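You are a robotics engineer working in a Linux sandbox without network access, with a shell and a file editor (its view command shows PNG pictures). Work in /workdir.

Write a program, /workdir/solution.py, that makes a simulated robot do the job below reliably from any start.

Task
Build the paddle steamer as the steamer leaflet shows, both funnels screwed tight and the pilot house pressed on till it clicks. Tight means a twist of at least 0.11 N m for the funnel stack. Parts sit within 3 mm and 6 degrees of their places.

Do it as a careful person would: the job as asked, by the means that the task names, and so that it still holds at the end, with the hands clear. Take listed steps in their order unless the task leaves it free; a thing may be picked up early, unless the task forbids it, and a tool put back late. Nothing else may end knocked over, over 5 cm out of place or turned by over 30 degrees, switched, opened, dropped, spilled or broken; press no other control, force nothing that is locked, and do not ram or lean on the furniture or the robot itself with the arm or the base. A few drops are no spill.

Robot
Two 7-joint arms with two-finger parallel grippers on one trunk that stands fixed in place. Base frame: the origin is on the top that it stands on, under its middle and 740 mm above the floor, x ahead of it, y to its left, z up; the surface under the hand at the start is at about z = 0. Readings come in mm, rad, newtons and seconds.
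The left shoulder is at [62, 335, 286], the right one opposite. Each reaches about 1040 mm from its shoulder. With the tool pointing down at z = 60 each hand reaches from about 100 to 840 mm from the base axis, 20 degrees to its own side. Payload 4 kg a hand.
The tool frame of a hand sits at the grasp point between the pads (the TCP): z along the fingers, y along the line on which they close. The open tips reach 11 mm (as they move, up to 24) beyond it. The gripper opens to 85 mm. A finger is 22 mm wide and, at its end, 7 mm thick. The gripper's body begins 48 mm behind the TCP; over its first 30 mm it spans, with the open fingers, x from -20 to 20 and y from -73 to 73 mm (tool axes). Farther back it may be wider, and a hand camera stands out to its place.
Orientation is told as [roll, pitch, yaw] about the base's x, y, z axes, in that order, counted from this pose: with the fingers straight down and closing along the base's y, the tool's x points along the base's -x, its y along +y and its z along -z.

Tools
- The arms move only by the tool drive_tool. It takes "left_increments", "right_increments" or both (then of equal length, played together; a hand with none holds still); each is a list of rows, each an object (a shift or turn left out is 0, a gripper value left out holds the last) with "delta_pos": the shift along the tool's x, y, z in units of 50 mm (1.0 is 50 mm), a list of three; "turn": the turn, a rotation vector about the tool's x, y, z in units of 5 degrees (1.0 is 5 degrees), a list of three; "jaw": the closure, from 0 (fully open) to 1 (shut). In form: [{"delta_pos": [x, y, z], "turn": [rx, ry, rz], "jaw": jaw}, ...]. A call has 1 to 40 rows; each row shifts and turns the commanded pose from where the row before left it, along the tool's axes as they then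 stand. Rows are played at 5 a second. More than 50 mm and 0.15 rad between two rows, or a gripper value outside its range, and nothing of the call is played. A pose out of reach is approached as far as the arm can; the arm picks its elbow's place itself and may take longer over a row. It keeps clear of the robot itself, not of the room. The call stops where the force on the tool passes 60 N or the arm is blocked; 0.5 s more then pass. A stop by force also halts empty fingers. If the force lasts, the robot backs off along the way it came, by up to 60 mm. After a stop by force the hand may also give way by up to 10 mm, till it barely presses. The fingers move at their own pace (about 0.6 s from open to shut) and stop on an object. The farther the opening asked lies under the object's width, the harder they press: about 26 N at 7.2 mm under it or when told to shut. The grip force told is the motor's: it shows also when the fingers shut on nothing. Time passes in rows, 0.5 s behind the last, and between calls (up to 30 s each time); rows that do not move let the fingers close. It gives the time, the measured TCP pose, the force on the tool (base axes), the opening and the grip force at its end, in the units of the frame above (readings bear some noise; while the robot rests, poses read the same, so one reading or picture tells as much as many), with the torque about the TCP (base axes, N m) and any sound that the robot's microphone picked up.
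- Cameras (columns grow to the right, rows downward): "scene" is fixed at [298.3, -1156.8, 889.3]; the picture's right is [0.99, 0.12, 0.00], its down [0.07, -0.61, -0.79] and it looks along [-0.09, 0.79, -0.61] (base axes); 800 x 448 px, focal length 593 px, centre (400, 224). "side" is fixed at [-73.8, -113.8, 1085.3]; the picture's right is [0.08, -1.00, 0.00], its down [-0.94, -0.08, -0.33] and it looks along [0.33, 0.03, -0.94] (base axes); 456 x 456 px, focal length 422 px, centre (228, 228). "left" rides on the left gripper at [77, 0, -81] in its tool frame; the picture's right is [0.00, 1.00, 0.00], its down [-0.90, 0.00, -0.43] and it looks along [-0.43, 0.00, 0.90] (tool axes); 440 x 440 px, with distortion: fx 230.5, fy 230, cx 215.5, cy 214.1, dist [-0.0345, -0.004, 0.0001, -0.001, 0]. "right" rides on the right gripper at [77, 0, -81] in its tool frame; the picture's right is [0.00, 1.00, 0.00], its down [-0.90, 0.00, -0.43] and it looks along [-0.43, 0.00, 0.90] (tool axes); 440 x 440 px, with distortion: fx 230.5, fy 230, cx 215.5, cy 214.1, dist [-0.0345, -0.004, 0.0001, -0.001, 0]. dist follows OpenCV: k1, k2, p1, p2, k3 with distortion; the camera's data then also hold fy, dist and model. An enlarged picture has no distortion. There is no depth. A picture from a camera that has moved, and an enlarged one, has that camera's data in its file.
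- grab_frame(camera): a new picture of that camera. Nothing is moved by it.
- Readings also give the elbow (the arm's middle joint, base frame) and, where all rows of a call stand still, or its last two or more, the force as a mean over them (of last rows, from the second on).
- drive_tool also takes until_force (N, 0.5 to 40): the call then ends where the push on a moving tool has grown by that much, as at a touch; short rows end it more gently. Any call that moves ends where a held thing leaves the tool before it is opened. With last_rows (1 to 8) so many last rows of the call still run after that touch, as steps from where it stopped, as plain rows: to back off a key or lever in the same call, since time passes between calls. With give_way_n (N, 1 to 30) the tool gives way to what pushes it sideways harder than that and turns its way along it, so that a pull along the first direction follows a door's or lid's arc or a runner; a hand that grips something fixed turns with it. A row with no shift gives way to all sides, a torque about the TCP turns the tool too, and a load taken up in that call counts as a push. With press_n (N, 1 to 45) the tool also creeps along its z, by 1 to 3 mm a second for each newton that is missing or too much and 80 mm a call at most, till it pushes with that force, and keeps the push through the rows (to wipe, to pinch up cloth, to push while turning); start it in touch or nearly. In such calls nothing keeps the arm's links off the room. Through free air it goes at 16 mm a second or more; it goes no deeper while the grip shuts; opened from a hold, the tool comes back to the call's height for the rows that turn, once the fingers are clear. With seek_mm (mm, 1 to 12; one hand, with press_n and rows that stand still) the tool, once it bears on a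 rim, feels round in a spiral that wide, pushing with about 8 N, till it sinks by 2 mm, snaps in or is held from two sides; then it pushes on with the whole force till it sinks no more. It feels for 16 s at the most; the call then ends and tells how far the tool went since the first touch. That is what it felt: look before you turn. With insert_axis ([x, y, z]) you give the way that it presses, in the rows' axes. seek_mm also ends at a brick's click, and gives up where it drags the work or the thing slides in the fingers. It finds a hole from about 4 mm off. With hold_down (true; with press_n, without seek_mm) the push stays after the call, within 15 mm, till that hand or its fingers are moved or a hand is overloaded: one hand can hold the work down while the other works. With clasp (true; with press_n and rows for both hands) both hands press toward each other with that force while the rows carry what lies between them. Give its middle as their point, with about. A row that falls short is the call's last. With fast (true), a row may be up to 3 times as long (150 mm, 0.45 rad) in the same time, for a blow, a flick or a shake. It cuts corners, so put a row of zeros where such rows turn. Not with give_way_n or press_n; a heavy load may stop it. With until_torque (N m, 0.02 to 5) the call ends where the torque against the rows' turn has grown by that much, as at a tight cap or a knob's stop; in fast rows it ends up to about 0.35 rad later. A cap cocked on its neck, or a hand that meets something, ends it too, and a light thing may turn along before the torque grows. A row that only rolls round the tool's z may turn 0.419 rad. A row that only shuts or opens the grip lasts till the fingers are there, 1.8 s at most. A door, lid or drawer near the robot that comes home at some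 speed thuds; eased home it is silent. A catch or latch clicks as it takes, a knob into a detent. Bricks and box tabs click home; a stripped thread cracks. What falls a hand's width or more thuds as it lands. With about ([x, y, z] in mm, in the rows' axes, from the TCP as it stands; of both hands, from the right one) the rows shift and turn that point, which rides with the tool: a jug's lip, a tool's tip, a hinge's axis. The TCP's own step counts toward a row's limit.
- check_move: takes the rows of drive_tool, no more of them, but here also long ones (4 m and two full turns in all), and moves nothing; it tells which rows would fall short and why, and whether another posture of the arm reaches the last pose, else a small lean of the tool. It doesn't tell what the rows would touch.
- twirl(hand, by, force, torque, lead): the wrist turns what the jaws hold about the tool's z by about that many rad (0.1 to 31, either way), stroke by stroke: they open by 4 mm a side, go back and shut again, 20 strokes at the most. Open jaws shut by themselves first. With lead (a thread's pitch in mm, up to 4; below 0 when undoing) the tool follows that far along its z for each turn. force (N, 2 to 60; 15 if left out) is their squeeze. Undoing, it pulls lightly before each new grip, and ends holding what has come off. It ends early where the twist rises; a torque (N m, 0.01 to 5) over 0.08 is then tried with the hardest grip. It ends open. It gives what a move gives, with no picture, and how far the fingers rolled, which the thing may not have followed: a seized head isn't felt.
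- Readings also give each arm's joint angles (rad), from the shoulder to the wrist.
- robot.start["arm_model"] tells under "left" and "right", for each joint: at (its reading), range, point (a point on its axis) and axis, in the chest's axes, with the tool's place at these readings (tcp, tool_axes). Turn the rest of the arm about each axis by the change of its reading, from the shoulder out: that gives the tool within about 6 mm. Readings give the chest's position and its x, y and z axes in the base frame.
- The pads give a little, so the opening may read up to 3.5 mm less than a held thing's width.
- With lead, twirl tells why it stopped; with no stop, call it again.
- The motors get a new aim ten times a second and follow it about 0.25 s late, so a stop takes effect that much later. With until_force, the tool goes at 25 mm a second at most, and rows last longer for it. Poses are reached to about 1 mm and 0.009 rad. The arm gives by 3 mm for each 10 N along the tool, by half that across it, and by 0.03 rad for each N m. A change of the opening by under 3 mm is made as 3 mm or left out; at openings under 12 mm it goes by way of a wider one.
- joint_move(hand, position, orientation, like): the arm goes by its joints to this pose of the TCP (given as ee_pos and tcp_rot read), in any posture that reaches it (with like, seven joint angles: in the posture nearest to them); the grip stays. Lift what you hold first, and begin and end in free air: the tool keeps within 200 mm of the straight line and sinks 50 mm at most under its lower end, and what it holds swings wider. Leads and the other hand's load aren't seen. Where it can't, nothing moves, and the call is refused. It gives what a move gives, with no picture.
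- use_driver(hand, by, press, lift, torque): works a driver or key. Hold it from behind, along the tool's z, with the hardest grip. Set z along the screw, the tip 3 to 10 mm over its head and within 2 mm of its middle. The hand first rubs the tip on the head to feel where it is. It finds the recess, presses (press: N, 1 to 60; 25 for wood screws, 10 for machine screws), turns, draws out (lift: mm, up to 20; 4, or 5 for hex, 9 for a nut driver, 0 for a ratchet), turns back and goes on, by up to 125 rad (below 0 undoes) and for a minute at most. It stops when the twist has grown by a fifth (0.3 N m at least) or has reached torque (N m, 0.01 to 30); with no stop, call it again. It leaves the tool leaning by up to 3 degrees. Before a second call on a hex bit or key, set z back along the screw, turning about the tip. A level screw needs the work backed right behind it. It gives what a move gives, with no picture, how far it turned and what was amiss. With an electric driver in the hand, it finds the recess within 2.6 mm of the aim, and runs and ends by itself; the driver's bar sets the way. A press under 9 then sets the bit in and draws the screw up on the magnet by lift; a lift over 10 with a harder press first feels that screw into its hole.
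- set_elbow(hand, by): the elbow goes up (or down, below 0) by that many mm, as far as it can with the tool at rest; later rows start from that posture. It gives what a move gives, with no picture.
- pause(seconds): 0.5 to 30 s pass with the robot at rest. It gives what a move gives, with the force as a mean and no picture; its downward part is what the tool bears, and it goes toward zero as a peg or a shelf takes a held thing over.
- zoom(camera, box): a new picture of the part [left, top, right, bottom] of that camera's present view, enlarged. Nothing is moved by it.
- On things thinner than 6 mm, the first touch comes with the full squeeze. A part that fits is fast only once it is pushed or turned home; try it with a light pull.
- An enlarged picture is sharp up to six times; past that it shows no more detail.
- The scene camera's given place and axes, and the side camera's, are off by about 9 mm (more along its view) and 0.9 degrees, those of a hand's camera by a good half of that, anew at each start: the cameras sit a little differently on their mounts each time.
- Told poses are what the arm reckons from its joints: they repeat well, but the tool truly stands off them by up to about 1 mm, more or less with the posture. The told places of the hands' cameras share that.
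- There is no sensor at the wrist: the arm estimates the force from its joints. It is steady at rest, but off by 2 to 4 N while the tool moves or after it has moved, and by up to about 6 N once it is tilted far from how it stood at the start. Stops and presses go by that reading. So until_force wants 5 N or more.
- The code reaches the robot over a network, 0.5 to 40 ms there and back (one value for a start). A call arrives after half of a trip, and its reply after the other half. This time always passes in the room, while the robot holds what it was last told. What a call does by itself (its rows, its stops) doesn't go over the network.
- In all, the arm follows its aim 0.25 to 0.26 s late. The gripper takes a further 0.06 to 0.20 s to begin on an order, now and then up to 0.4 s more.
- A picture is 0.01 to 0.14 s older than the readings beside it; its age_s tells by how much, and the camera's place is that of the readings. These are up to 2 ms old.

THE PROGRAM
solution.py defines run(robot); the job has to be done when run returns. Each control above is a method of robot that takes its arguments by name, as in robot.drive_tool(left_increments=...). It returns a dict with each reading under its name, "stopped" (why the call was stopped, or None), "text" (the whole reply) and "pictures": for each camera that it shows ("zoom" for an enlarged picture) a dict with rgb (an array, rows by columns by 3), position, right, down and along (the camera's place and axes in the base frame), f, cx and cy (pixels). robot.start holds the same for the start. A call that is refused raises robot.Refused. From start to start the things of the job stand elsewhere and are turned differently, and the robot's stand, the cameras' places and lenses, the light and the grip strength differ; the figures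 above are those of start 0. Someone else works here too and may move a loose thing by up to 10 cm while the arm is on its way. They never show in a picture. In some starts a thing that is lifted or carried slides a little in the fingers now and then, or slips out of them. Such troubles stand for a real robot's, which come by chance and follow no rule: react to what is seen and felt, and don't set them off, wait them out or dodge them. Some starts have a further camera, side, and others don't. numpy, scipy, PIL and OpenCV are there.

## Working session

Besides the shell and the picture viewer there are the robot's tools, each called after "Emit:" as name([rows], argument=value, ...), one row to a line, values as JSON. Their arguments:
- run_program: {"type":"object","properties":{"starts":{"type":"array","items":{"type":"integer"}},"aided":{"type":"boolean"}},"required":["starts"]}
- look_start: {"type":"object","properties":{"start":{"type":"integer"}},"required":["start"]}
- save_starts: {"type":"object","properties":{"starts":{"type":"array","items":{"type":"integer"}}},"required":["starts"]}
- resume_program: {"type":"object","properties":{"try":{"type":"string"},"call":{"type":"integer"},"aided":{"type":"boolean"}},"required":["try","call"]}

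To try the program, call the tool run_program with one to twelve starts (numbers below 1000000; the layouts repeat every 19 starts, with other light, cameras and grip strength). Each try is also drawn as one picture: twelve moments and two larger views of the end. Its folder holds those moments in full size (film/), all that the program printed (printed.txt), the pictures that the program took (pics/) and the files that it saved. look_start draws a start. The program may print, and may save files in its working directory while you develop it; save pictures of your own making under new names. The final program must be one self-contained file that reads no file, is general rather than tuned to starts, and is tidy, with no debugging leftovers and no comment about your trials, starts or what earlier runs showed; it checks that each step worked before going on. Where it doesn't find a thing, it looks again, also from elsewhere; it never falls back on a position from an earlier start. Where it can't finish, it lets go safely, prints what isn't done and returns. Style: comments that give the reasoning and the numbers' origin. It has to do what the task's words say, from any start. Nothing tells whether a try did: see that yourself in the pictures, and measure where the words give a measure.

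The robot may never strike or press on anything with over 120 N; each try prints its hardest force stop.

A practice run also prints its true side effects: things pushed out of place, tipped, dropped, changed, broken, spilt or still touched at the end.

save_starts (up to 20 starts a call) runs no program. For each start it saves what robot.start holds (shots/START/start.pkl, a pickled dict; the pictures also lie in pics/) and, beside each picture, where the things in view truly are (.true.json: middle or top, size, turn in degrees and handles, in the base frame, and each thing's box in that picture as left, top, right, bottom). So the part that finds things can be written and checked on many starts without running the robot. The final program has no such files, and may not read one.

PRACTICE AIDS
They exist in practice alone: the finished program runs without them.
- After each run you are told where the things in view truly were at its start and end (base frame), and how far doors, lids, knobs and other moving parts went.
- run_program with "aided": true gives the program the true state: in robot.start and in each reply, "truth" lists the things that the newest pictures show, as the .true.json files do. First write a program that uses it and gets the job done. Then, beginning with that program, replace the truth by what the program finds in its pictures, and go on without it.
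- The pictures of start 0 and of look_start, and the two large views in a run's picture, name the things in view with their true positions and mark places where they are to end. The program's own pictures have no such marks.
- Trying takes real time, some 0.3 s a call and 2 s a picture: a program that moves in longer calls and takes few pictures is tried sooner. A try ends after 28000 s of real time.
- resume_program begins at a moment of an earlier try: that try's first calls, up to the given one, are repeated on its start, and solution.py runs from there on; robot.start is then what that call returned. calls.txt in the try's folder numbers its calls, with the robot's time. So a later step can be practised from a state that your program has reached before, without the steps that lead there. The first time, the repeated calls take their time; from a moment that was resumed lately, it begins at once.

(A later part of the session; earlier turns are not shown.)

View /workdir/v/a.png

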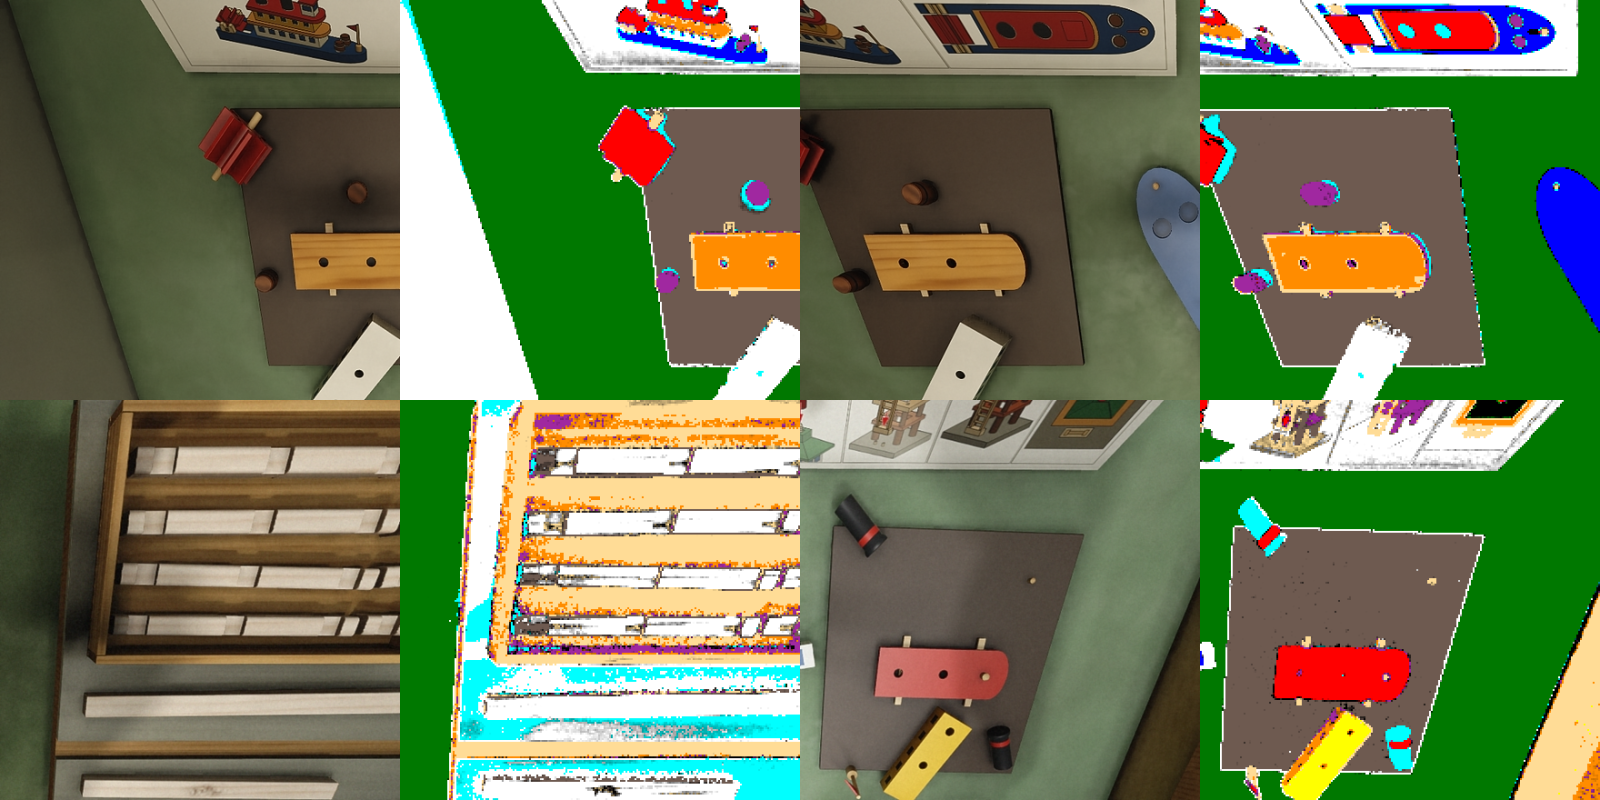

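```bash
cd /workdir; ls; wc -l src/*.py dev/*.py; cat src/a_geometry.py src/b_shape.py
```

```text
dev
pics
runs
shots
solution.py
src
start0
v
   159 src/a_geometry.py
   159 src/b_shape.py
   146 src/c_parts.py
   271 src/d_vision.py
   269 src/e_arm.py
   137 src/f_world.py
    29 dev/base0.py
    44 dev/base1.py
    46 dev/collect.py
    79 dev/explore_lib.py
    19 dev/handview.py
    39 dev/kin.py
    12 dev/kin0.py
    22 dev/lib.py
     7 dev/list.py
     6 dev/m1.py
    19 dev/m2.py
    34 dev/m3.py
    24 dev/m4.py
    22 dev/m5.py
    91 dev/meas.py
    31 dev/meas_models.py
     9 dev/mont.py
    17 dev/ortho.py
    16 dev/rect.py
     8 dev/showsurvey.py
    18 dev/showtag.py
    15 dev/t1.py
    31 dev/t2.py
    17 dev/t3.py
    26 dev/t4.py
  1822 total
import functools
import itertools

import cv2
import numpy as np
from scipy import ndimage
from scipy.spatial.transform import Rotation

X, Y, Z = np.eye(3)
rad = np.radians


# ----------------------------------------------------------------------------------------------
# Geometry. Lengths are in mm; a pose is a 4 x 4 matrix, and most helpers take stacks of them.
# ----------------------------------------------------------------------------------------------

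def norm(v):
    return np.linalg.norm(v, axis=-1)


def unit(v):
    return v / np.maximum(norm(v), 1e-9)[..., None]


def wrap(angle):
    return (angle + np.pi) % (2 * np.pi) - np.pi


def rot(axis, angle):
    """Rotation matrices about one axis."""
    k = np.cross(np.eye(3), unit(np.asarray(axis, float)))
    angle = np.asarray(angle, float)[..., None, None]
    return np.eye(3) + np.sin(angle) * k + (1 - np.cos(angle)) * (k @ k)


def pose(position=(0, 0, 0), axes=np.eye(3)):
    position, axes = np.asarray(position, float), np.asarray(axes, float)
    out = np.zeros(np.broadcast_shapes(position.shape[:-1], axes.shape[:-2]) + (4, 4))
    out[..., :3, :3], out[..., :3, 3], out[..., 3, 3] = axes, position, 1
    return out


def inverse(T):
    return np.linalg.inv(T)


def apply(T, points):
    return points @ np.swapaxes(T[..., :3, :3], -1, -2) + T[..., None, :3, 3]


def shifted(T, offset):
    return pose(offset) @ T


def nudged(T, step):
    """T moved by step[:3] and turned about its own origin by the rotation vector step[3:]."""
    return pose(T[..., :3, 3] + step[..., :3], Rotation.from_rotvec(step[..., 3:]).as_matrix() @ T[..., :3, :3])


def difference(A, B):
    """The step that nudges B onto A."""
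    turn = Rotation.from_matrix(A[..., :3, :3] @ np.swapaxes(B[..., :3, :3], -1, -2)).as_rotvec()
    return np.concatenate([A[..., :3, 3] - B[..., :3, 3], turn], -1)


def swing(a, b):
    """The smallest rotation that turns the direction a onto b."""
    axis = np.cross(a, b)
    return rot(axis if norm(axis) > 1e-6 else np.cross(a, [0.6, 0.8, 0.1]), np.arctan2(norm(axis), np.dot(a, b)))


def degrees_between(a, b):
    return np.degrees(np.arccos(np.clip(np.sum(unit(a) * unit(b), -1), -1, 1)))


class Solids:
    """A set of boxes and (elliptic) cylinders, for clearances and for lines of sight."""

    def __init__(self, poses=(), halves=(), round_=()):
        self.poses = np.reshape(np.array(poses, float), (-1, 4, 4))
        self.halves = np.reshape(np.array(halves, float), (-1, 3))
        self.round = np.array(round_, bool)

    def __add__(self, other):
        return Solids(np.concatenate([self.poses, other.poses]), np.concatenate([self.halves, other.halves]),
                      np.concatenate([self.round, other.round]))

    def at(self, T):
        return Solids(T @ self.poses, self.halves, self.round)

    def only(self, keep):
        return Solids(self.poses[keep], self.halves[keep], self.round[keep])

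    def local(self, points):
        """The points in each solid's own frame: (..., solids, 3)."""
        axes = self.poses[:, :3, :3]
        flat = points @ axes.transpose(1, 0, 2).reshape(3, -1)
        return flat.reshape(points.shape[:-1] + (len(axes), 3)) - np.einsum('si,sij->sj', self.poses[:, :3, 3], axes)

    def distances(self, points):
        """Signed distance of each point from each solid."""
        p = np.abs(self.local(points))
        x, y, z = np.moveaxis(p - self.halves, -1, 0)
        a, b = self.halves[:, 0], self.halves[:, 1]
        u, v = p[..., 0] / a, p[..., 1] / b + 1e-9
        size = np.hypot(u, v)
        side = np.where(self.round, size * (size - 1) / np.hypot(u / a, v / b),
                        np.hypot(np.maximum(x, 0), np.maximum(y, 0)) + np.minimum(np.maximum(x, y), 0))
        return np.hypot(np.maximum(side, 0), np.maximum(z, 0)) + np.minimum(np.maximum(side, z), 0)

    def clearance(self, points, radii=0.0, reach=40.0):
        """For each ball its distance from the nearest solid, counted up to reach."""
        flat = points.reshape(-1, 3)
        radii = np.broadcast_to(radii, points.shape[:-1]).ravel()
        best = np.full(len(flat), float(reach))
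        extents = np.einsum('sij,sj->si', np.abs(self.poses[:, :3, :3]), self.halves) + reach
        low, high = (flat - radii[:, None]).T.copy(), (flat + radii[:, None]).T.copy()
        for k, (centre, extent) in enumerate(zip(self.poses[:, :3, 3], extents)):
            near = np.flatnonzero(low[2] < centre[2] + extent[2])
            for i in (0, 1):
                near = near[(low[i, near] < centre[i] + extent[i]) & (high[i, near] > centre[i] - extent[i])]
            if len(near):
                best[near] = np.minimum(best[near], self.only([k]).distances(flat[near])[:, 0] - radii[near])
        return best.reshape(points.shape[:-1])

    def near(self, eye, points):
        """The solids that may lie between the eye and the points, judged by their bounding balls."""
        if not len(points):
            return Solids()
        middle = points.mean(0)
        way, centres = eye - middle, self.poses[:, :3, 3] - middle
        off = centres - np.clip(centres @ way / (way @ way), 0, 1)[:, None] * way
        return self.only(norm(off) < norm(self.halves) + norm(points - middle).max())

    def hide(self, eye, points, shrink=0.0):
        """Which of the points cannot be seen from the eye."""
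        halves = self.halves - shrink
        keep = (halves > 0).all(1)
        solids, halves = self.only(keep), halves[keep]
        start = solids.local(points) / halves
        way = solids.local(eye) / halves - start + 1e-9
        t0, t1 = (-1 - start) / way, (1 - start) / way
        enter, leave = np.minimum(t0, t1), np.maximum(t0, t1)
        a = (way[..., :2] ** 2).sum(-1)
        b = (way[..., :2] * start[..., :2]).sum(-1)
        root = np.sqrt(np.maximum(b * b - a * ((start[..., :2] ** 2).sum(-1) - 1), 0))
        enter = np.maximum(enter.max(-1), np.where(solids.round, (-b - root) / a, 0))
        leave = np.minimum(leave.min(-1), np.where(solids.round, (-b + root) / a, 1))
        return (np.maximum(enter, 0) < np.minimum(leave, 1)).any(-1)


def block(low, high, round_=False):
    low, high = np.array(low, float), np.array(high, float)
    return Solids(pose((low + high) / 2), (high - low) / 2, [round_])


def rod(a, b, radius):
    return Solids(pose((a + b) / 2, swing(Z, unit(b - a))), [radius, radius, norm(b - a) / 2], [True])


# ----------------------------------------------------------------------------------------------
# Shapes. A part is a list of pieces; its edges and its coloured surface follow from that list.
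# ----------------------------------------------------------------------------------------------

class Piece:
    """A box or a cylinder that runs along its own z from z0 to z1. taper scales its top face.
    A piece of paint (a window, the mouth of a hole) shows in pictures but is not in the way."""

    def __init__(self, colour, x, y, z0, z1, half_x, half_y, round_, taper=(1, 1), axes=np.eye(3), paint=False):
        self.colour, self.round, self.paint = colour, round_, paint
        self.pose = pose(axes=axes) @ pose([x, y, (z0 + z1) / 2])
        self.half = np.array([half_x, half_y, (z1 - z0) / 2], float)
        self.taper = np.array(taper, float)

    def section(self, z):
        return self.half[:2] * (1 + (self.taper - 1) * (z[..., None] / self.half[2] + 1) / 2)

    def contains(self, points):
        p = apply(inverse(self.pose), points)
        uv = np.abs(p[:, :2]) / np.maximum(self.section(p[:, 2]), 1e-6)
        return (np.abs(p[:, 2]) < self.half[2]) & ((norm(uv) if self.round else uv.max(1)) < 1)

    def wall(self, uv, outward, z):
        """Points and normals of the side wall, at the places uv of the unit outline."""
        size = np.maximum(self.section(z), 1e-3)
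        flat = unit(outward / size)
        slope = (flat * uv * self.half[:2] * (self.taper - 1)).sum(-1) / (2 * self.half[2])
        return np.c_[uv * size, z], unit(np.c_[flat, -slope])

    def outline(self, step):
        """Places round the unit outline, their outward directions and their spacing in mm."""
        if self.round:
            count = max(12, 4 * round(np.pi * self.half[:2].mean() / 2 / step))
            angle = (np.arange(count) + 0.5) * 2 * np.pi / count
            uv = np.c_[np.cos(angle), np.sin(angle)]
            return uv, uv, norm(uv[:, ::-1] * self.half[:2]) * 2 * np.pi / count
        rows = []
        for axis, sign in itertools.product((0, 1), (-1, 1)):
            along = spread(1, step / self.half[1 - axis])
            outward = sign * np.eye(2)[axis]
            rows += [(*(outward + t * np.eye(2)[1 - axis]), *outward, 2 * self.half[1 - axis] / len(along))
                     for t in along]
        rows = np.array(rows)
        return rows[:, :2], rows[:, 2:4], rows[:, 4]

    def edges(self, step):
        """Rows of (point, the normals of the two faces that meet there)."""
        uv, outward, _ = self.outline(step)
        rows = []
        for sign in (-1, 1):
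            points, normals = self.wall(uv, outward, np.full(len(uv), sign * self.half[2]))
            rows.append(np.stack([points, normals, np.tile(sign * Z, (len(uv), 1))], 1))
        if not self.round:
            z = spread(self.half[2], step)
            for corner in itertools.product((-1, 1), (-1, 1)):
                uv = np.tile(corner, (len(z), 1))
                points, first = self.wall(uv, uv * [1, 0], z)
                rows.append(np.stack([points, first, self.wall(uv, uv * [0, 1], z)[1]], 1))
        rows = np.concatenate(rows) @ self.pose[:3, :3].T
        rows[:, 0] += self.pose[:3, 3]
        return rows

    def surface(self, step):
        """Points, normals and areas that cover the piece."""
        uv, outward, length = self.outline(step)
        levels = spread(self.half[2], step)
        rows = [np.c_[np.hstack(self.wall(uv, outward, np.full(len(uv), z))), length * 2 * self.half[2] / len(levels)]
                for z in levels]
        for sign in (-1, 1):
            size = self.section(np.array(sign * self.half[2]))
            xy = np.array(list(itertools.product(spread(size[0], step), spread(size[1], step))))
            area = 4 * size.prod() / len(xy)
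            xy = xy[norm(xy / np.maximum(size, 1e-6)) < (1 if self.round else 2)]
            rows.append(np.c_[xy, np.tile([sign * self.half[2], 0, 0, sign, area], (len(xy), 1))])
        rows = np.concatenate(rows)
        return apply(self.pose, rows[:, :3]), rows[:, 3:6] @ self.pose[:3, :3].T, rows[:, 6]


def spread(half, step):
    """The middles of equal cells, about step long, that fill the range from -half to half."""
    count = max(1, round(2 * half / step))
    return ((np.arange(count) + 0.5) / count * 2 - 1) * half


def box(colour, x0, x1, y0, y1, z0, z1, **more):
    return Piece(colour, (x0 + x1) / 2, (y0 + y1) / 2, z0, z1, abs(x1 - x0) / 2, abs(y1 - y0) / 2, False, **more)


def turned(colour, profile, x=0, y=0, **more):
    """A part off the lathe, from its (z, radius) profile."""
    return [Piece(colour, x, y, z0, z1, r0, r0, True, (r1 / r0, r1 / r0), **more)
            for (z0, r0), (z1, r1) in zip(profile, profile[1:]) if z1 > z0]


class Shape:
    """What the cameras can see of a part, and what is in the way of the hand."""

    def __init__(self, pieces, step):
        self.pieces, self.step = pieces, step
        bodies = [p for p in pieces if not p.paint]
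        self.solids = Solids([p.pose for p in bodies], [p.half * [*np.maximum(p.taper, 1), 1] for p in bodies],
                             [p.round for p in bodies])
        self.core = Solids(self.solids.poses, [p.half * [*np.minimum(p.taper, 1), 1] for p in bodies],
                           self.solids.round)
        self.outlines = [(p.colour, p.edges(step)[:, 0]) for p in bodies]
        edges, skin = [], []
        for piece in pieces:
            rows = piece.edges(step)
            p, a, b = rows[:, 0], 0.2 * rows[:, 1], 0.2 * rows[:, 2]
            # No edge shows where a face runs on into another piece of the same colour.
            alike = [other for other in pieces if other is not piece and other.colour == piece.colour]
            seam = self.inside(p + 0.5 * a - 2 * b, alike) | self.inside(p + 0.5 * b - 2 * a, alike)
            rows = rows[~seam & ~self.inside(p + a + b, bodies) if piece.paint else ~seam]
            edges.append((rows, np.full(len(rows), piece.colour)))
            points, normals, areas = piece.surface(2 * step)
            bare = ~self.inside(points + 0.03 * normals, [other for other in pieces if other is not piece])
            skin.append((points[bare], normals[bare], areas[bare], np.full(bare.sum(), piece.colour)))
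        self.edges, self.edge_colours = map(np.concatenate, zip(*edges))
        self.points, self.normals, self.areas, self.colours = map(np.concatenate, zip(*skin))
        self.corners = self.edges[:, 0]
        self.middle = (self.corners.min(0) + self.corners.max(0)) / 2
        self.radius = norm(self.corners - self.middle).max()
        limbs = [(piece.pose, z, piece.section(z)[0], piece.half[0] * (piece.taper[0] - 1) / (2 * piece.half[2]),
                  piece.colour) for piece in bodies if piece.round and piece.half[0] == piece.half[1]
                 for z in spread(piece.half[2], step)]
        self.limbs = [np.array(column) for column in zip(*limbs)]

    @staticmethod
    def inside(points, pieces):
        return np.any([np.zeros(len(points), bool)] + [piece.contains(points) for piece in pieces], 0)

    def contour(self, eye):
        """The edges that face an eye (in the part's frame): points, tangents, outward directions
        (zero for a crease between two visible faces) and colours."""
        points, first, second = np.moveaxis(self.edges, 1, 0)
        sight = unit(eye - points)
        facing = np.stack([(first * sight).sum(1), (second * sight).sum(1)])
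        outward = (first + second) * (facing.min(0) < 0)[:, None]
        keep = facing.max(0) > 0.12
        out = [[points[keep]], [unit(np.cross(first, second))[keep]], [outward[keep]], [self.edge_colours[keep]]]
        if self.limbs:
            # The outline of a turned piece lies where its normal is square to the line of sight.
            poses, z, radius, slope, colours = self.limbs
            local = np.einsum('nij,ni->nj', poses[:, :3, :3], eye - poses[:, :3, 3])
            cosine = (radius - slope * (z - local[:, 2])) / np.maximum(norm(local[:, :2]), 1e-6)
            keep = np.abs(cosine) < 0.9
            for sign in (-1, 1):
                angle = np.arctan2(local[:, 1], local[:, 0]) + sign * np.arccos(np.clip(cosine, -1, 1))
                radial = np.c_[np.cos(angle), np.sin(angle), 0 * angle]
                rows = np.stack([radial * radius[:, None] + z[:, None] * Z, unit(radial * slope[:, None] + Z), radial])
                rows = np.einsum('nij,knj->kni', poses[:, :3, :3], rows)
                rows[0] += poses[:, :3, 3]
                for target, column in zip(out, [*rows, colours]):
                    target.append(column[keep])
        points, tangents, outward, colours = map(np.concatenate, out)
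        seen = ~self.core.hide(eye, points, 0.25)
        return points[seen], tangents[seen], outward[seen], colours[seen]
```

```bash
cd /workdir; cat src/c_parts.py
```

```text
# ----------------------------------------------------------------------------------------------
# The kit. All sizes are measured on the parts; their places and their order are the leaflet's.
# A part's x runs towards the bow and its z upwards, as it sits in the finished steamer.
# ----------------------------------------------------------------------------------------------

TABLE, BOARD, BLUE, WHITE, WOOD, ORANGE, YELLOW, RED, BROWN, BLACK, PANE = range(11)
POSTS = (-54, -2)  # the two threaded posts along the hull, 10 mm thick
POST_TOP = 108.2
THREAD_PITCH = 3.0
ALONG_Y = rot(X, -np.pi / 2)
QUARTERS = rot(Z, rad([0, 90, 180, 270]))
ANY_TURN = rot(Z, rad(np.arange(0, 360, 15)))
HALF_TURNS = np.array([np.eye(3), rot(Z, np.pi), rot(X, np.pi), rot(Y, np.pi)])


class Pinch:
    """Two opposite faces that the jaws can hold. They close along the y of axes; places (x, z) are where
    the pads can touch, and aims are the places at which the finger tips are aimed."""

    def __init__(self, width, places, aims, axes=np.eye(3)):
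        self.width, self.axes = width, axes
        self.places, self.aims = (np.array([(x, 0, z) for x in xs for z in zs], float) @ axes.T
                                  for xs, zs in (places, aims))


class Kind:
    """A kind of part.
    colour     what to look for first
    rests      the directions that can point up when it lies, by how many quarter turns they are from upright
    same       turns about its middle that change nothing; alike: turns that change little in a picture
    entry      how far above its seat it first meets the posts, peg or socket that guide it"""

    def __init__(self, name, pieces, step, colour, rests, pinches=(), same=HALF_TURNS[:1], alike=HALF_TURNS[:1],
                 entry=0.0):
        self.name, self.colour, self.rests, self.pinches, self.entry = name, colour, rests, pinches, entry
        self.shape = Shape(pieces, step)
        self.round = len(same) >= len(ANY_TURN)
        middle = self.shape.middle * (Z if self.round else 1)
        self.same, self.alike = (pose(middle - turns @ middle, turns) for turns in (same, alike))


def mouth(radius, z, x=0, y=0, colour=BLACK):
    return turned(colour, [(z - 0.05, radius), (z + 0.05, radius)], x, y, paint=True)


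def peg(radius, z0, z1, x, y=0, chamfer=1.5):
    return turned(WOOD, [(z0, radius), (z1 - chamfer, radius), (z1, radius - min(chamfer, 1.4))], x, y)


def round_pinches(width, z0, z1, turns=ANY_TURN[:12]):
    return [Pinch(width, ([0], np.arange(z0, z1 + 0.1)), ([0], np.arange(z0 + 2, z1, 5.0)), axes) for axes in turns]


def hull_kind():
    pieces = [box(BLUE, -92.2, 87.5, -38, 38, 0, 24), Piece(BLUE, 87.5, 0, 0, 24, 72.5, 38, True), *peg(3, 24, 34, 144)]
    for side in (-1, 1):
        pieces += [box(BLUE, -160, -92.2, side * 24.2, side * 38, 0, 24), *mouth(10.2, 24, 106, side * 16, BLUE)]
        pieces += [Piece(WOOD, -135.3 + x, side * 31, 24, 41, 5.1, 7, False, (0.65, 1)) for x in (-8.65, 8.65)]
    for x in POSTS:
        pieces += peg(5, 24, POST_TOP, x, chamfer=3.3)
    return Kind("hull", pieces, 3, BLUE, [[Z]], alike=HALF_TURNS[:2])


def storey_kind(name, colour, size, seat, nose=0.0, panes=None, more=()):
    """A block or a deck that slides down over both posts. panes: count, spacing, width, foot and head."""
    (a, b), height, holes = np.array(size[:2]) / 2, size[2], [x - seat[0] for x in POSTS]
    pieces = [box(colour, -a, a - nose, -b, b, 0, height), *more]
    pieces += [piece for x in holes for z in (0, height) for piece in mouth(5.4, z, x)]
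    places, aims = spread(a, 3), np.arange(-32.0, 33, 8)
    pinches = [Pinch(2 * b, (places[places < a - nose], spread(height / 2, 1.5) + height / 2),
                     (aims, np.arange(height - 4.0, 0, -10))),]
    if nose:
        pieces.append(Piece(colour, a - nose, 0, 0, height, nose, b, True))
        return Kind(name, pieces, 3, colour, [[Z]], pinches, alike=HALF_TURNS[:2], entry=POST_TOP - seat[2])
    count, spacing, width, foot, head = panes
    pieces += [box(PANE, x - width / 2, x + width / 2, y - 0.05, y + 0.05, foot, head, paint=True)
               for x in spread(count * spacing / 2, spacing) for y in (-b, b)]
    # A block that has tumbled is righted by way of standing on its end, held near the other end.
    ends = [-a + 20, a - 20]
    pinches += [Pinch(2 * b, (places, spread(height / 2, 3) + height / 2), (ends, [height / 2])),
                Pinch(height, (places, spread(b, 3)), (ends, [0]), rot(X, np.pi / 2))]
    pinches[-1].places[:, 2] = pinches[-1].aims[:, 2] = height / 2
    return Kind(name, pieces, 3, colour, [[Z], [X, -X], [Y, -Y, -Z]], pinches, alike=HALF_TURNS,
                entry=POST_TOP - seat[2])


def wheel_kind():
    pieces = [box(RED, -25, 25, -22, 22, -1.9, 1.9, axes=rot(Y, rad(22.5 + 45 * k))) for k in range(4)]
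    pieces += turned(RED, [(-22, 12.2), (22, 12.2)], axes=ALONG_Y)
    pieces += turned(WOOD, [(-38, 2.1), (-37, 3), (-22, 3)], axes=ALONG_Y)
    pieces += turned(WOOD, [(22, 3), (37, 3), (38, 2.1)], axes=ALONG_Y)
    # It is held across its diameter, where each pad lies on the edges of two paddles.
    across = Pinch(47.6, (spread(22, 3), [-8, 8]), ([0], [-8]), QUARTERS[1])
    return Kind("paddle wheel", pieces, 2, RED, [[Z], [Y]], [across], same=HALF_TURNS[:2],
                alike=rot(Y, rad([0, 15, -15])), entry=14)


def barrel_kind():
    pieces = []
    for axes in HALF_TURNS[::2]:
        pieces += turned(BROWN, [(0, 11.3), (6, 10.7)], axes=axes) + turned(BLACK, [(6, 10.7), (8, 10.15)], axes=axes)
        pieces += turned(BROWN, [(8, 10.1), (14, 9.4), (15, 8.5)], axes=axes)
    return Kind("barrel", pieces, 1.5, BROWN, [[Z], [X]], round_pinches(22.4, -6, 6),
                same=np.concatenate([ANY_TURN, ANY_TURN @ HALF_TURNS[2]]), entry=5.5)


def funnel_kind():
    pieces = turned(BLACK, [(0, 11), (36, 11)]) + turned(RED, [(36, 11.1), (42, 11.1)]) + mouth(5.35, 0)
    pieces += turned(BLACK, [(42, 11), (44, 11.1), (49.7, 13), (52.2, 13), (53, 12.5)])
    # The first pinches hold it by its shaft, to stand it up; the others by its crown, to screw it on.
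    return Kind("funnel", pieces, 1.5, RED, [[Z], [X], [-Z]], round_pinches(22, 10, 42) + round_pinches(26, 46, 53),
                same=ANY_TURN, alike=HALF_TURNS[::2], entry=12)


def house_kind():
    pieces = [box(WHITE, -13, 13, -13, 13, 0, 26), box(RED, -14.9, 14.9, -14.9, 14.9, 26, 30), *mouth(4.9, 0)]
    pieces += [box(PANE, -9, 9, 12.95, 13.05, 12, 22, paint=True, axes=axes) for axes in QUARTERS]
    pinches = [Pinch(30, (spread(15, 2), [26.5, 28, 29.5]), ([-8, 0, 8], [28, 18]), axes) for axes in QUARTERS[:2]]
    return Kind("pilot house", pieces, 1.5, RED, [[Z], [X], [-Z]], pinches, same=QUARTERS, entry=9)


def flagstaff_kind():
    pieces = turned(WOOD, [(0, 7), (16, 7), (19.2, 2.5), (70, 2.5)]) + mouth(3.25, 0)
    pieces.append(box(RED, 52.5, 68, -1, 1, 2.5, 23.8, taper=(0.02, 1), axes=rot(Y, -np.pi / 2)))
    return Kind("flagstaff", pieces, 1.5, WOOD, [[Z], [Y, -Y, -X]], round_pinches(14, 0, 16), entry=10)


def board_kind():
    pieces = [box(BOARD, -130, 130, -140, 140, 0, 9), *peg(3, 9, 18, 85, 95)]
    pieces += [box(WOOD, x - 4.5, x + 4.5, -45, 35, 9, 17) for x in (-40, 45)]
    return Kind("board", pieces, 6, BOARD, [[Z]], alike=QUARTERS)


HULL, TRAY, WHEEL, BARREL = hull_kind(), board_kind(), wheel_kind(), barrel_kind()
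FUNNEL, HOUSE, FLAGSTAFF = funnel_kind(), house_kind(), flagstaff_kind()
SEATS = {"saloon": (-7, 0, 24), "deck": (-4.5, 0, 54), "berth": (-8, 0, 62), "roof": (-3, 0, 88)}
SALOON = storey_kind("saloon block", WHITE, (140, 52, 30), SEATS["saloon"], panes=(6, 22, 12, 13, 25))
DECK = storey_kind("promenade deck", ORANGE, (165, 60, 8), SEATS["deck"], nose=18.4)
BERTH = storey_kind("berth block", YELLOW, (124, 42, 26), SEATS["berth"], panes=(5, 24, 11, 11, 21))
ROOF = storey_kind("roof", RED, (150, 56, 8), SEATS["roof"], nose=17.2, more=peg(4, 8, 17, 47))

# The leaflet's steps in their order, with each part's seat in the hull's frame.
STEPS = [(BARREL, (106, 16, 33.5)), (BARREL, (106, -16, 33.5)), (WHEEL, (-135.3, 0, 30)),
         (SALOON, SEATS["saloon"]), (DECK, SEATS["deck"]), (BERTH, SEATS["berth"]), (ROOF, SEATS["roof"]),
         (FUNNEL, (POSTS[0], 0, 96)), (FUNNEL, (POSTS[1], 0, 96)), (FLAGSTAFF, (144, 0, 24)), (HOUSE, (44, 0, 96))]
```

```bash
cd /workdir; cat src/d_vision.py
```

```text
# ----------------------------------------------------------------------------------------------
# Vision. Colours tell roughly where a part lies; its edges then give its pose to tenths of a mm.
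# ----------------------------------------------------------------------------------------------

# Each camera is balanced so that the table looks like TABLE_RGB. Then every paint keeps to these ranges
# of hue (degrees), saturation and value; paints that look different in the shade have a second row.
TABLE_RGB = np.array([110, 125, 95])
PAINT_RANGES = [(TABLE, 75, 106, 0.14, 0.5, 25, 400), (BOARD, 22, 36, 0.15, 0.38, 42, 168),
                (BLUE, 180, 230, 0.17, 2, 12, 400), (RED, -10, 12.5, 0.33, 2, 25, 400),
                (WHITE, -99, 400, -1, 0.14, 135, 400), (WHITE, 34, 74, 0.08, 0.42, 35, 150),
                (WOOD, 28, 50, 0.38, 0.7, 35, 200), (WOOD, 29, 54, 0.14, 0.5, 155, 400),
                (ORANGE, 26, 40, 0.52, 2, 30, 400), (BROWN, 13, 28, 0.37, 0.8, 16, 185),
                (YELLOW, 41, 68, 0.36, 2, 100, 400), (YELLOW, 26, 50, 0.62, 2, 30, 160),
                (BLACK, -99, 400, -1, 0.12, 1, 140), (BLACK, -99, 400, -1, 0.36, 1, 42),
                (PANE, 180, 260, 0.1, 2, 1, 400), (PANE, -99, 400, -1, 2, 1, 55)]
OPPONENT = np.array([[0.33, 0.33, 0.33], [0.9, -0.9, 0], [0.45, 0.45, -0.9]], np.float32)


def paint_shares(rgb):
    """For each pixel and each paint, from 0 to 1, how well the one matches the other."""
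    hue, saturation, value = cv2.split(cv2.cvtColor(rgb.astype(np.float32), cv2.COLOR_RGB2HSV))
    hue, value = (hue + 60) % 360 - 60, np.log(value + 2)
    shares = np.zeros((PANE + 1, *hue.shape), np.float32)
    for paint, h0, h1, s0, s1, v0, v1 in PAINT_RANGES:
        inside = np.minimum.reduce([(hue - h0) / 4, (h1 - hue) / 4, (saturation - s0) / 0.04, (s1 - saturation) / 0.04,
                                    (value - np.log(v0)) / 0.15, (np.log(v1) - value) / 0.15])
        shares[paint] = np.maximum(shares[paint], np.clip(inside + 0.5, 0, 1))
    return np.moveaxis(shares, 0, -1)


def colour_balance(views):
    """The gains that give the table, the largest green thing in these views, its standard colour."""
    rgb = np.concatenate([view.rgb[::3, ::3].reshape(-1, 3) for view in views]).astype(np.float32)
    hue, saturation, value = cv2.cvtColor(rgb[None], cv2.COLOR_RGB2HSV)[0].T
    green = (hue > 62) & (hue < 160) & (saturation > 0.12) & (value > 35)
    if green.mean() < 0.03:
        raise Trouble("the table is not in view")
    gains = TABLE_RGB / np.median(rgb[green], 0)
    return TABLE_RGB / np.median(rgb[paint_shares(rgb[None] * gains)[0, :, TABLE] > 0.5], 0)


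class View:
    """An enlarged picture from a hand's camera. screen: the robot and the room, where no part can show."""

    def __init__(self, arm, picture, screen):
        self.arm, self.tool = arm, arm.tool
        axes = Rotation.from_matrix(np.c_[picture["right"], picture["down"], picture["along"]]).as_matrix()
        self.told = pose(picture["position"], axes)
        self.focal, self.centre = picture["f"], np.array([picture["cx"], picture["cy"]]) - 0.5
        self.rgb = picture["rgb"]
        self.size = np.array(self.rgb.shape[1::-1])
        self.hand = hand_screen(arm.gap).at(arm.tool)
        self.screen = screen + self.hand
        self.slip = np.zeros(6)  # how far the tool stands off its told pose; set by a fit

    @property
    def camera(self):
        return nudged(self.tool, self.slip) @ inverse(self.tool) @ self.told @ nudged(np.eye(4), self.arm.camera_error)

    def smooth(self):
        return cv2.GaussianBlur(self.rgb.astype(np.float32), (0, 0), 0.8)

    def paints(self):
        """At half size. Burnt-out white is kept white."""
        return paint_shares(np.minimum(self.smooth[::2, ::2] * self.arm.balance, 255 * self.arm.balance.min()))

    def bare(self):
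        """Where, at half size, neither the robot nor the room is in the way; found on a coarse grid."""
        grid = np.stack(np.meshgrid(*[np.arange(2.5, size, 6) for size in self.size]), -1)
        hidden = self.screen.hide(self.camera[:3, 3], self.on_level(grid, 45.0))
        hidden = cv2.dilate(hidden.astype(np.uint8), np.ones((3, 3), np.uint8))
        return cv2.resize(hidden, self.paints.shape[1::-1], interpolation=cv2.INTER_NEAREST) == 0

    def project(self, points):
        """Pixels and depths."""
        p = apply(inverse(self.camera), points)
        return p[..., :2] / np.maximum(p[..., 2:], 1) * self.focal + self.centre, p[..., 2]

    def shows(self, pixels, border=0):
        return ((pixels > border) & (pixels < self.size - 1 - border)).all(-1)

    def cells(self, pixels):
        """Rows and columns in the half-size maps."""
        cells = np.clip(pixels / 2 + 0.5, 0, (self.size - 1) // 2).astype(int)
        return cells[..., 1], cells[..., 0]

    def on_level(self, pixels, height):
        """Where the rays through the pixels reach a height."""
        camera = self.camera
        rays = (pixels - self.centre) / self.focal @ camera[:3, :2].T + camera[:3, 2]
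        return camera[:3, 3] + rays * ((height - camera[2, 3]) / np.minimum(rays[..., 2], -0.1))[..., None]

    def unexplained(self, things, sought):
        """The part of bare that none of these things covers. A board's face is background to a part."""
        covered = np.zeros(self.paints.shape[:2], np.uint8)
        for thing in things:
            for colour, corners in thing.kind.shape.outlines:
                pixels, depths = self.project(apply(thing.pose, corners))
                if (colour != BOARD or sought is TRAY) and depths.min() > 20:
                    cv2.fillConvexPoly(covered, cv2.convexHull(np.round(pixels * 2).astype(np.int32)), 1, shift=2)
        return self.bare & (cv2.dilate(covered, np.ones((3, 3), np.uint8)) == 0)

    def edges(self, shape, T, span, others):
        """Looks up to span mm to either side of the shape's predicted edges for steps in colour. Gives the
        points, the directions in which they were measured, how far off they are, weights and mm per pixel."""
        camera = self.camera
        eye = camera[:3, 3]
        points, tangents, outward, colours = shape.contour(apply(inverse(T), eye[None])[0])
        points, tangents = apply(T, points), tangents @ T[:3, :3].T
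        pixels, depths = self.project(points)
        along, scale = self.project(points + 0.1 * tangents)[0] - pixels, depths / self.focal
        keep = (depths > 30) & self.shows(pixels, 6) & (norm(along) * scale > 0.03)
        keep[keep] = ~(others.near(eye, points[keep]) + self.hand).hide(eye, points[keep])
        if keep.sum() < 5:
            return None
        points, pixels, along, scale = points[keep], pixels[keep], unit(along[keep]), scale[keep]
        across = along[:, ::-1] * [1, -1]
        directions = np.c_[across, -(across * (pixels - self.centre)).sum(1) / self.focal] @ camera[:3, :3].T
        reach = int(max(3, span / np.median(scale)))
        steps = np.arange(-reach - 3, reach + 4)
        places = pixels[:, None] + steps[:, None] * across[:, None]
        profile = sum(cv2.remap(self.smooth, (places + k * along[:, None]).astype(np.float32), None, cv2.INTER_LINEAR,
                                borderMode=cv2.BORDER_REPLICATE) for k in (-2, 0, 2)) @ OPPONENT.T / 3
        slope = norm(profile[:, 3:-1] - profile[:, 1:-3])
        peaks = (slope[:, 1:-1] >= slope[:, 2:]) & (slope[:, 1:-1] > slope[:, :-2])
        # An edge of the outline is trusted more if the part's own paint ends there.
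        paint = self.paints[(*self.cells(places), colours[keep, None])]
        side = np.sign((outward[keep] @ T[:3, :3].T * directions).sum(1))
        trust, steps = np.maximum((paint[:, :-6] - paint[:, 6:]) * side[:, None], 0), steps[3:-3]
        nearness = np.exp(-0.5 * (steps / (0.6 * reach)) ** 2)
        best = (np.minimum(slope[:, 1:-1], 25) * peaks * nearness * (0.5 + trust)).argmax(1)
        rows = np.arange(len(points))
        before, peak, after = (slope[rows, best + k] for k in range(3))
        offsets = steps[best] + 0.5 * (before - after) / np.minimum(before - 2 * peak + after, -1e-6)
        found = peaks[rows, best]
        weights = np.clip((peak - 3) / 8, 0, 1) * found * (0.3 + trust[rows, best] if span > 1.5 else 1)
        return points, directions, offsets * scale * found, weights, scale


def belief(T, shift, turn, axes=np.eye(3)):
    """A pose known beforehand, to so many mm along and so many rad about the axes."""
    rows = np.kron(np.eye(2), axes.T) / np.r_[shift * np.ones(3), turn * np.ones(3)][:, None]
    return T, rows.T @ rows


def fit(shape, T, views, span, others, prior=None, ground=None, calibrate=False):
    """Moves a pose till the shape's edges lie on those in the views (Gauss-Newton), searching span mm wide at
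    first and less as it settles. Told tool poses are off by about 0.4 mm, (1.5 between the arms), so all but the last may give by that much:
    the result is then in step with the hand as it stands. With ground, it is to touch those solids; with
    calibrate, the camera's mount is fitted too.
    Gives the pose and the share of the predicted edges that were found within a pixel or 0.4 mm."""
    arm = views[-1].arm
    slack = {id(view.tool): [0.4, 0.0007] if view.arm is arm else [1.5, 0.002] for view in reversed(views)}
    stations, loose = list(slack), np.repeat(list(slack.values()), 3)
    slips, share = np.zeros((len(stations), 6)), 0.0
    loose[:6] *= 1 if calibrate else 1e-3
    stiffness = 1 / np.r_[[30] * 3, [0.5] * 3, np.repeat([5, 0.01], 3) * (1 if calibrate else 1e-5), loose] ** 2
    for _ in range(40):
        normal = np.diag(stiffness)
        pull = -stiffness * np.r_[np.zeros(6), arm.camera_error * calibrate, slips.ravel()]
        if prior:
            normal[:6, :6] += prior[1]
            pull[:6] += prior[1] @ difference(prior[0], T)
        corners = apply(T, shape.corners)
        hits, moves, floor = [], [], corners[:, 2].min()
        if ground:
            gaps = ground.clearance(corners[::3], reach=25)
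            row, gap = np.r_[Z, np.cross(corners[::3][gaps.argmin()] - T[:3, 3], Z)], gaps.min()
            normal[:6, :6] += np.outer(row, row) / (1 + (gap / 4) ** 2)
            pull[:6] -= row * gap / (1 + (gap / 4) ** 2)
        for view in views:
            station = stations.index(id(view.tool))
            view.slip = slips[station]
            found, camera = view.edges(shape, T, span, others), view.camera
            view.slip = np.zeros(6)
            if found is None:
                continue
            points, directions, offsets, weights, scale = found
            hits.append((np.abs(offsets) < np.maximum(scale, 0.4)) * (weights > 0.2))
            rows = np.zeros((len(points), len(pull)))
            rows[:, :6] = np.c_[directions, np.cross(points - T[:3, 3], directions)]
            rows[:, 6:12] = -np.c_[directions @ camera[:3, :3], np.cross(points - camera[:3, 3], directions) @ camera[:3, :3]]
            rows[:, 12 + 6 * station:][:, :6] = -np.c_[directions, np.cross(points - view.tool[:3, 3], directions)]
            # Neighbouring points err alike, so a view counts as 24 points at most. Edges at a thing's foot
            # count less, as they run into its shadow.
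            width = np.maximum(span / 3, 0.5 * scale)
            weights = weights / (1 + (offsets / width) ** 2) / (0.1 ** 2 + (0.4 * scale) ** 2)
            weights *= min(1, 24 / len(points)) * np.where((points[:, 2] < floor + 1.5) & (floor < 20), 0.3, 1)
            normal += rows.T @ (rows * weights[:, None])
            pull += rows.T @ (weights * offsets)
            moves.append(rows)
        if not hits:
            return T, 0.0
        step = np.linalg.solve(normal, pull).reshape(-1, 6)
        T, slips, share = nudged(T, step[0]), slips + step[2:], np.concatenate(hits).mean()
        arm.camera_error = arm.camera_error + step[1] * calibrate
        moved = np.abs(np.concatenate(moves) @ step.ravel()).mean()
        if span < 1 and moved < 0.02:
            break
        if span >= 1 and moved < span / 25:
            span *= 0.6
    return T, share


def paint_match(shape, poses, views, masks, count=110):
    """For each pose the area (mm2, summed over the views) whose paint matches, less the area that doesn't
    (the table or a board in its place counts fully against); and by paint, the areas judged and matched."""
    score, (seen, matched) = np.zeros(len(poses)), np.zeros((2, len(poses), PANE + 1))
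    cumulated = np.cumsum(shape.areas)
    picked = np.searchsorted(cumulated, (np.arange(count) * 0.618034 % 1) * cumulated[-1])
    by_paint = np.eye(PANE + 1)[shape.colours[picked]]
    for view, mask in zip(views, masks):
        pixels, depths = view.project(apply(poses, shape.middle[None]))
        rows = np.flatnonzero(view.shows(pixels[:, 0], -shape.radius * view.focal / np.maximum(depths[:, 0], 50)[:, None]))
        pixels, depths = view.project(apply(poses[rows], shape.points[picked]))
        eyes = np.einsum("nij,ni->nj", poses[rows, :3, :3], view.camera[:3, 3] - poses[rows, :3, 3])
        facing = np.maximum((unit(eyes[:, None] - shape.points[picked]) * shape.normals[picked]).sum(-1), 0)
        cells = view.cells(pixels)
        area = facing * view.shows(pixels) * mask[cells] * cumulated[-1] / count
        match = view.paints[(*cells, shape.colours[picked])]
        against = 0.4 + 0.6 * np.maximum(view.paints[(*cells, TABLE)], view.paints[(*cells, BOARD)])
        score[rows] += (area * (match - (1 - match) * against)).sum(1)
        seen[rows] += area @ by_paint
        matched[rows] += (area * match) @ by_paint
    return score, seen, matched


def guesses(kind, views, masks, rng, count=4000):
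    """Random resting poses, each with one spot of the kind's main colour on a pixel of that colour."""
    shape, found = kind.shape, []
    lit = [np.argwhere(mask & (view.paints[..., kind.colour] > 0.6))[:, ::-1] * 2.0 for view, mask in zip(views, masks)]
    total = sum(map(len, lit))
    rests = np.array([swing(up, Z) for ups in kind.rests for up in ups])
    floors = (rests @ shape.corners.T)[:, 2].min(1)
    for view, pixels in zip(views, lit):
        n = count * len(pixels) // max(total, 1)
        rest = rng.integers(len(rests), size=n) * (rng.random(n) < 0.8)
        axes = rot(Z, rng.uniform(0, 2 * np.pi, n)) @ rests[rest]
        # It lies on the table, a board or a board's rails, or now and then on something higher.
        height = np.where(rng.random(n) < 0.9, rng.choice([0, 9, 9, 17], n), rng.uniform(0, 100, n)) - floors[rest]
        weights = shape.areas * (shape.colours == kind.colour)
        spots = rng.choice(len(weights), (n, 3), p=weights / weights.sum())
        spots = spots[np.arange(n), (shape.normals[spots] * axes[:, None, 2]).sum(-1).argmax(1)]  # facing up
        spots = np.einsum("nij,nj->ni", axes, shape.points[spots])
        if n:
            found.append(pose(view.on_level(rng.choice(pixels, n), height + spots[:, 2]) - spots, axes))
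    return np.concatenate(found) if found else np.zeros((0, 4, 4))


def climb(shape, poses, judge, rng, rounds=9):
    """Improves the best poses by random small changes; gives a few that differ from each other."""
    scores, middle = judge(poses), pose(shape.middle)
    for k in range(rounds + 1):
        order, kept = np.argsort(-scores)[:400], []
        marks = apply(poses[order], shape.middle + np.array([X, -X, Z]) * shape.radius / 2)
        while len(order) and len(kept) < max(5, 40 * 0.75 ** k):
            kept.append(order[0])
            apart = norm(marks - marks[0]).max(1) > 0.3 * shape.radius
            order, marks = order[apart], marks[apart]
        poses, scores = poses[kept], scores[kept]
        if k == rounds:
            return poses[scores > 0.3 * max(scores[0], 0)]
        size = 0.22 * shape.radius * 0.8 ** k * rng.uniform(0.2, 1, (len(poses), 36, 1))
        steps = rng.normal(size=(len(poses), 36, 6)) * size * np.r_[1, 1, 0.5, np.array([0.7, 0.7, 1.5]) / shape.radius]
        parents = np.repeat(poses, 36, 0)
        children = nudged(parents @ middle, steps.reshape(-1, 6)) @ inverse(middle)
        poses, scores = np.concatenate([poses, children]), np.concatenate([scores, judge(children)])
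```

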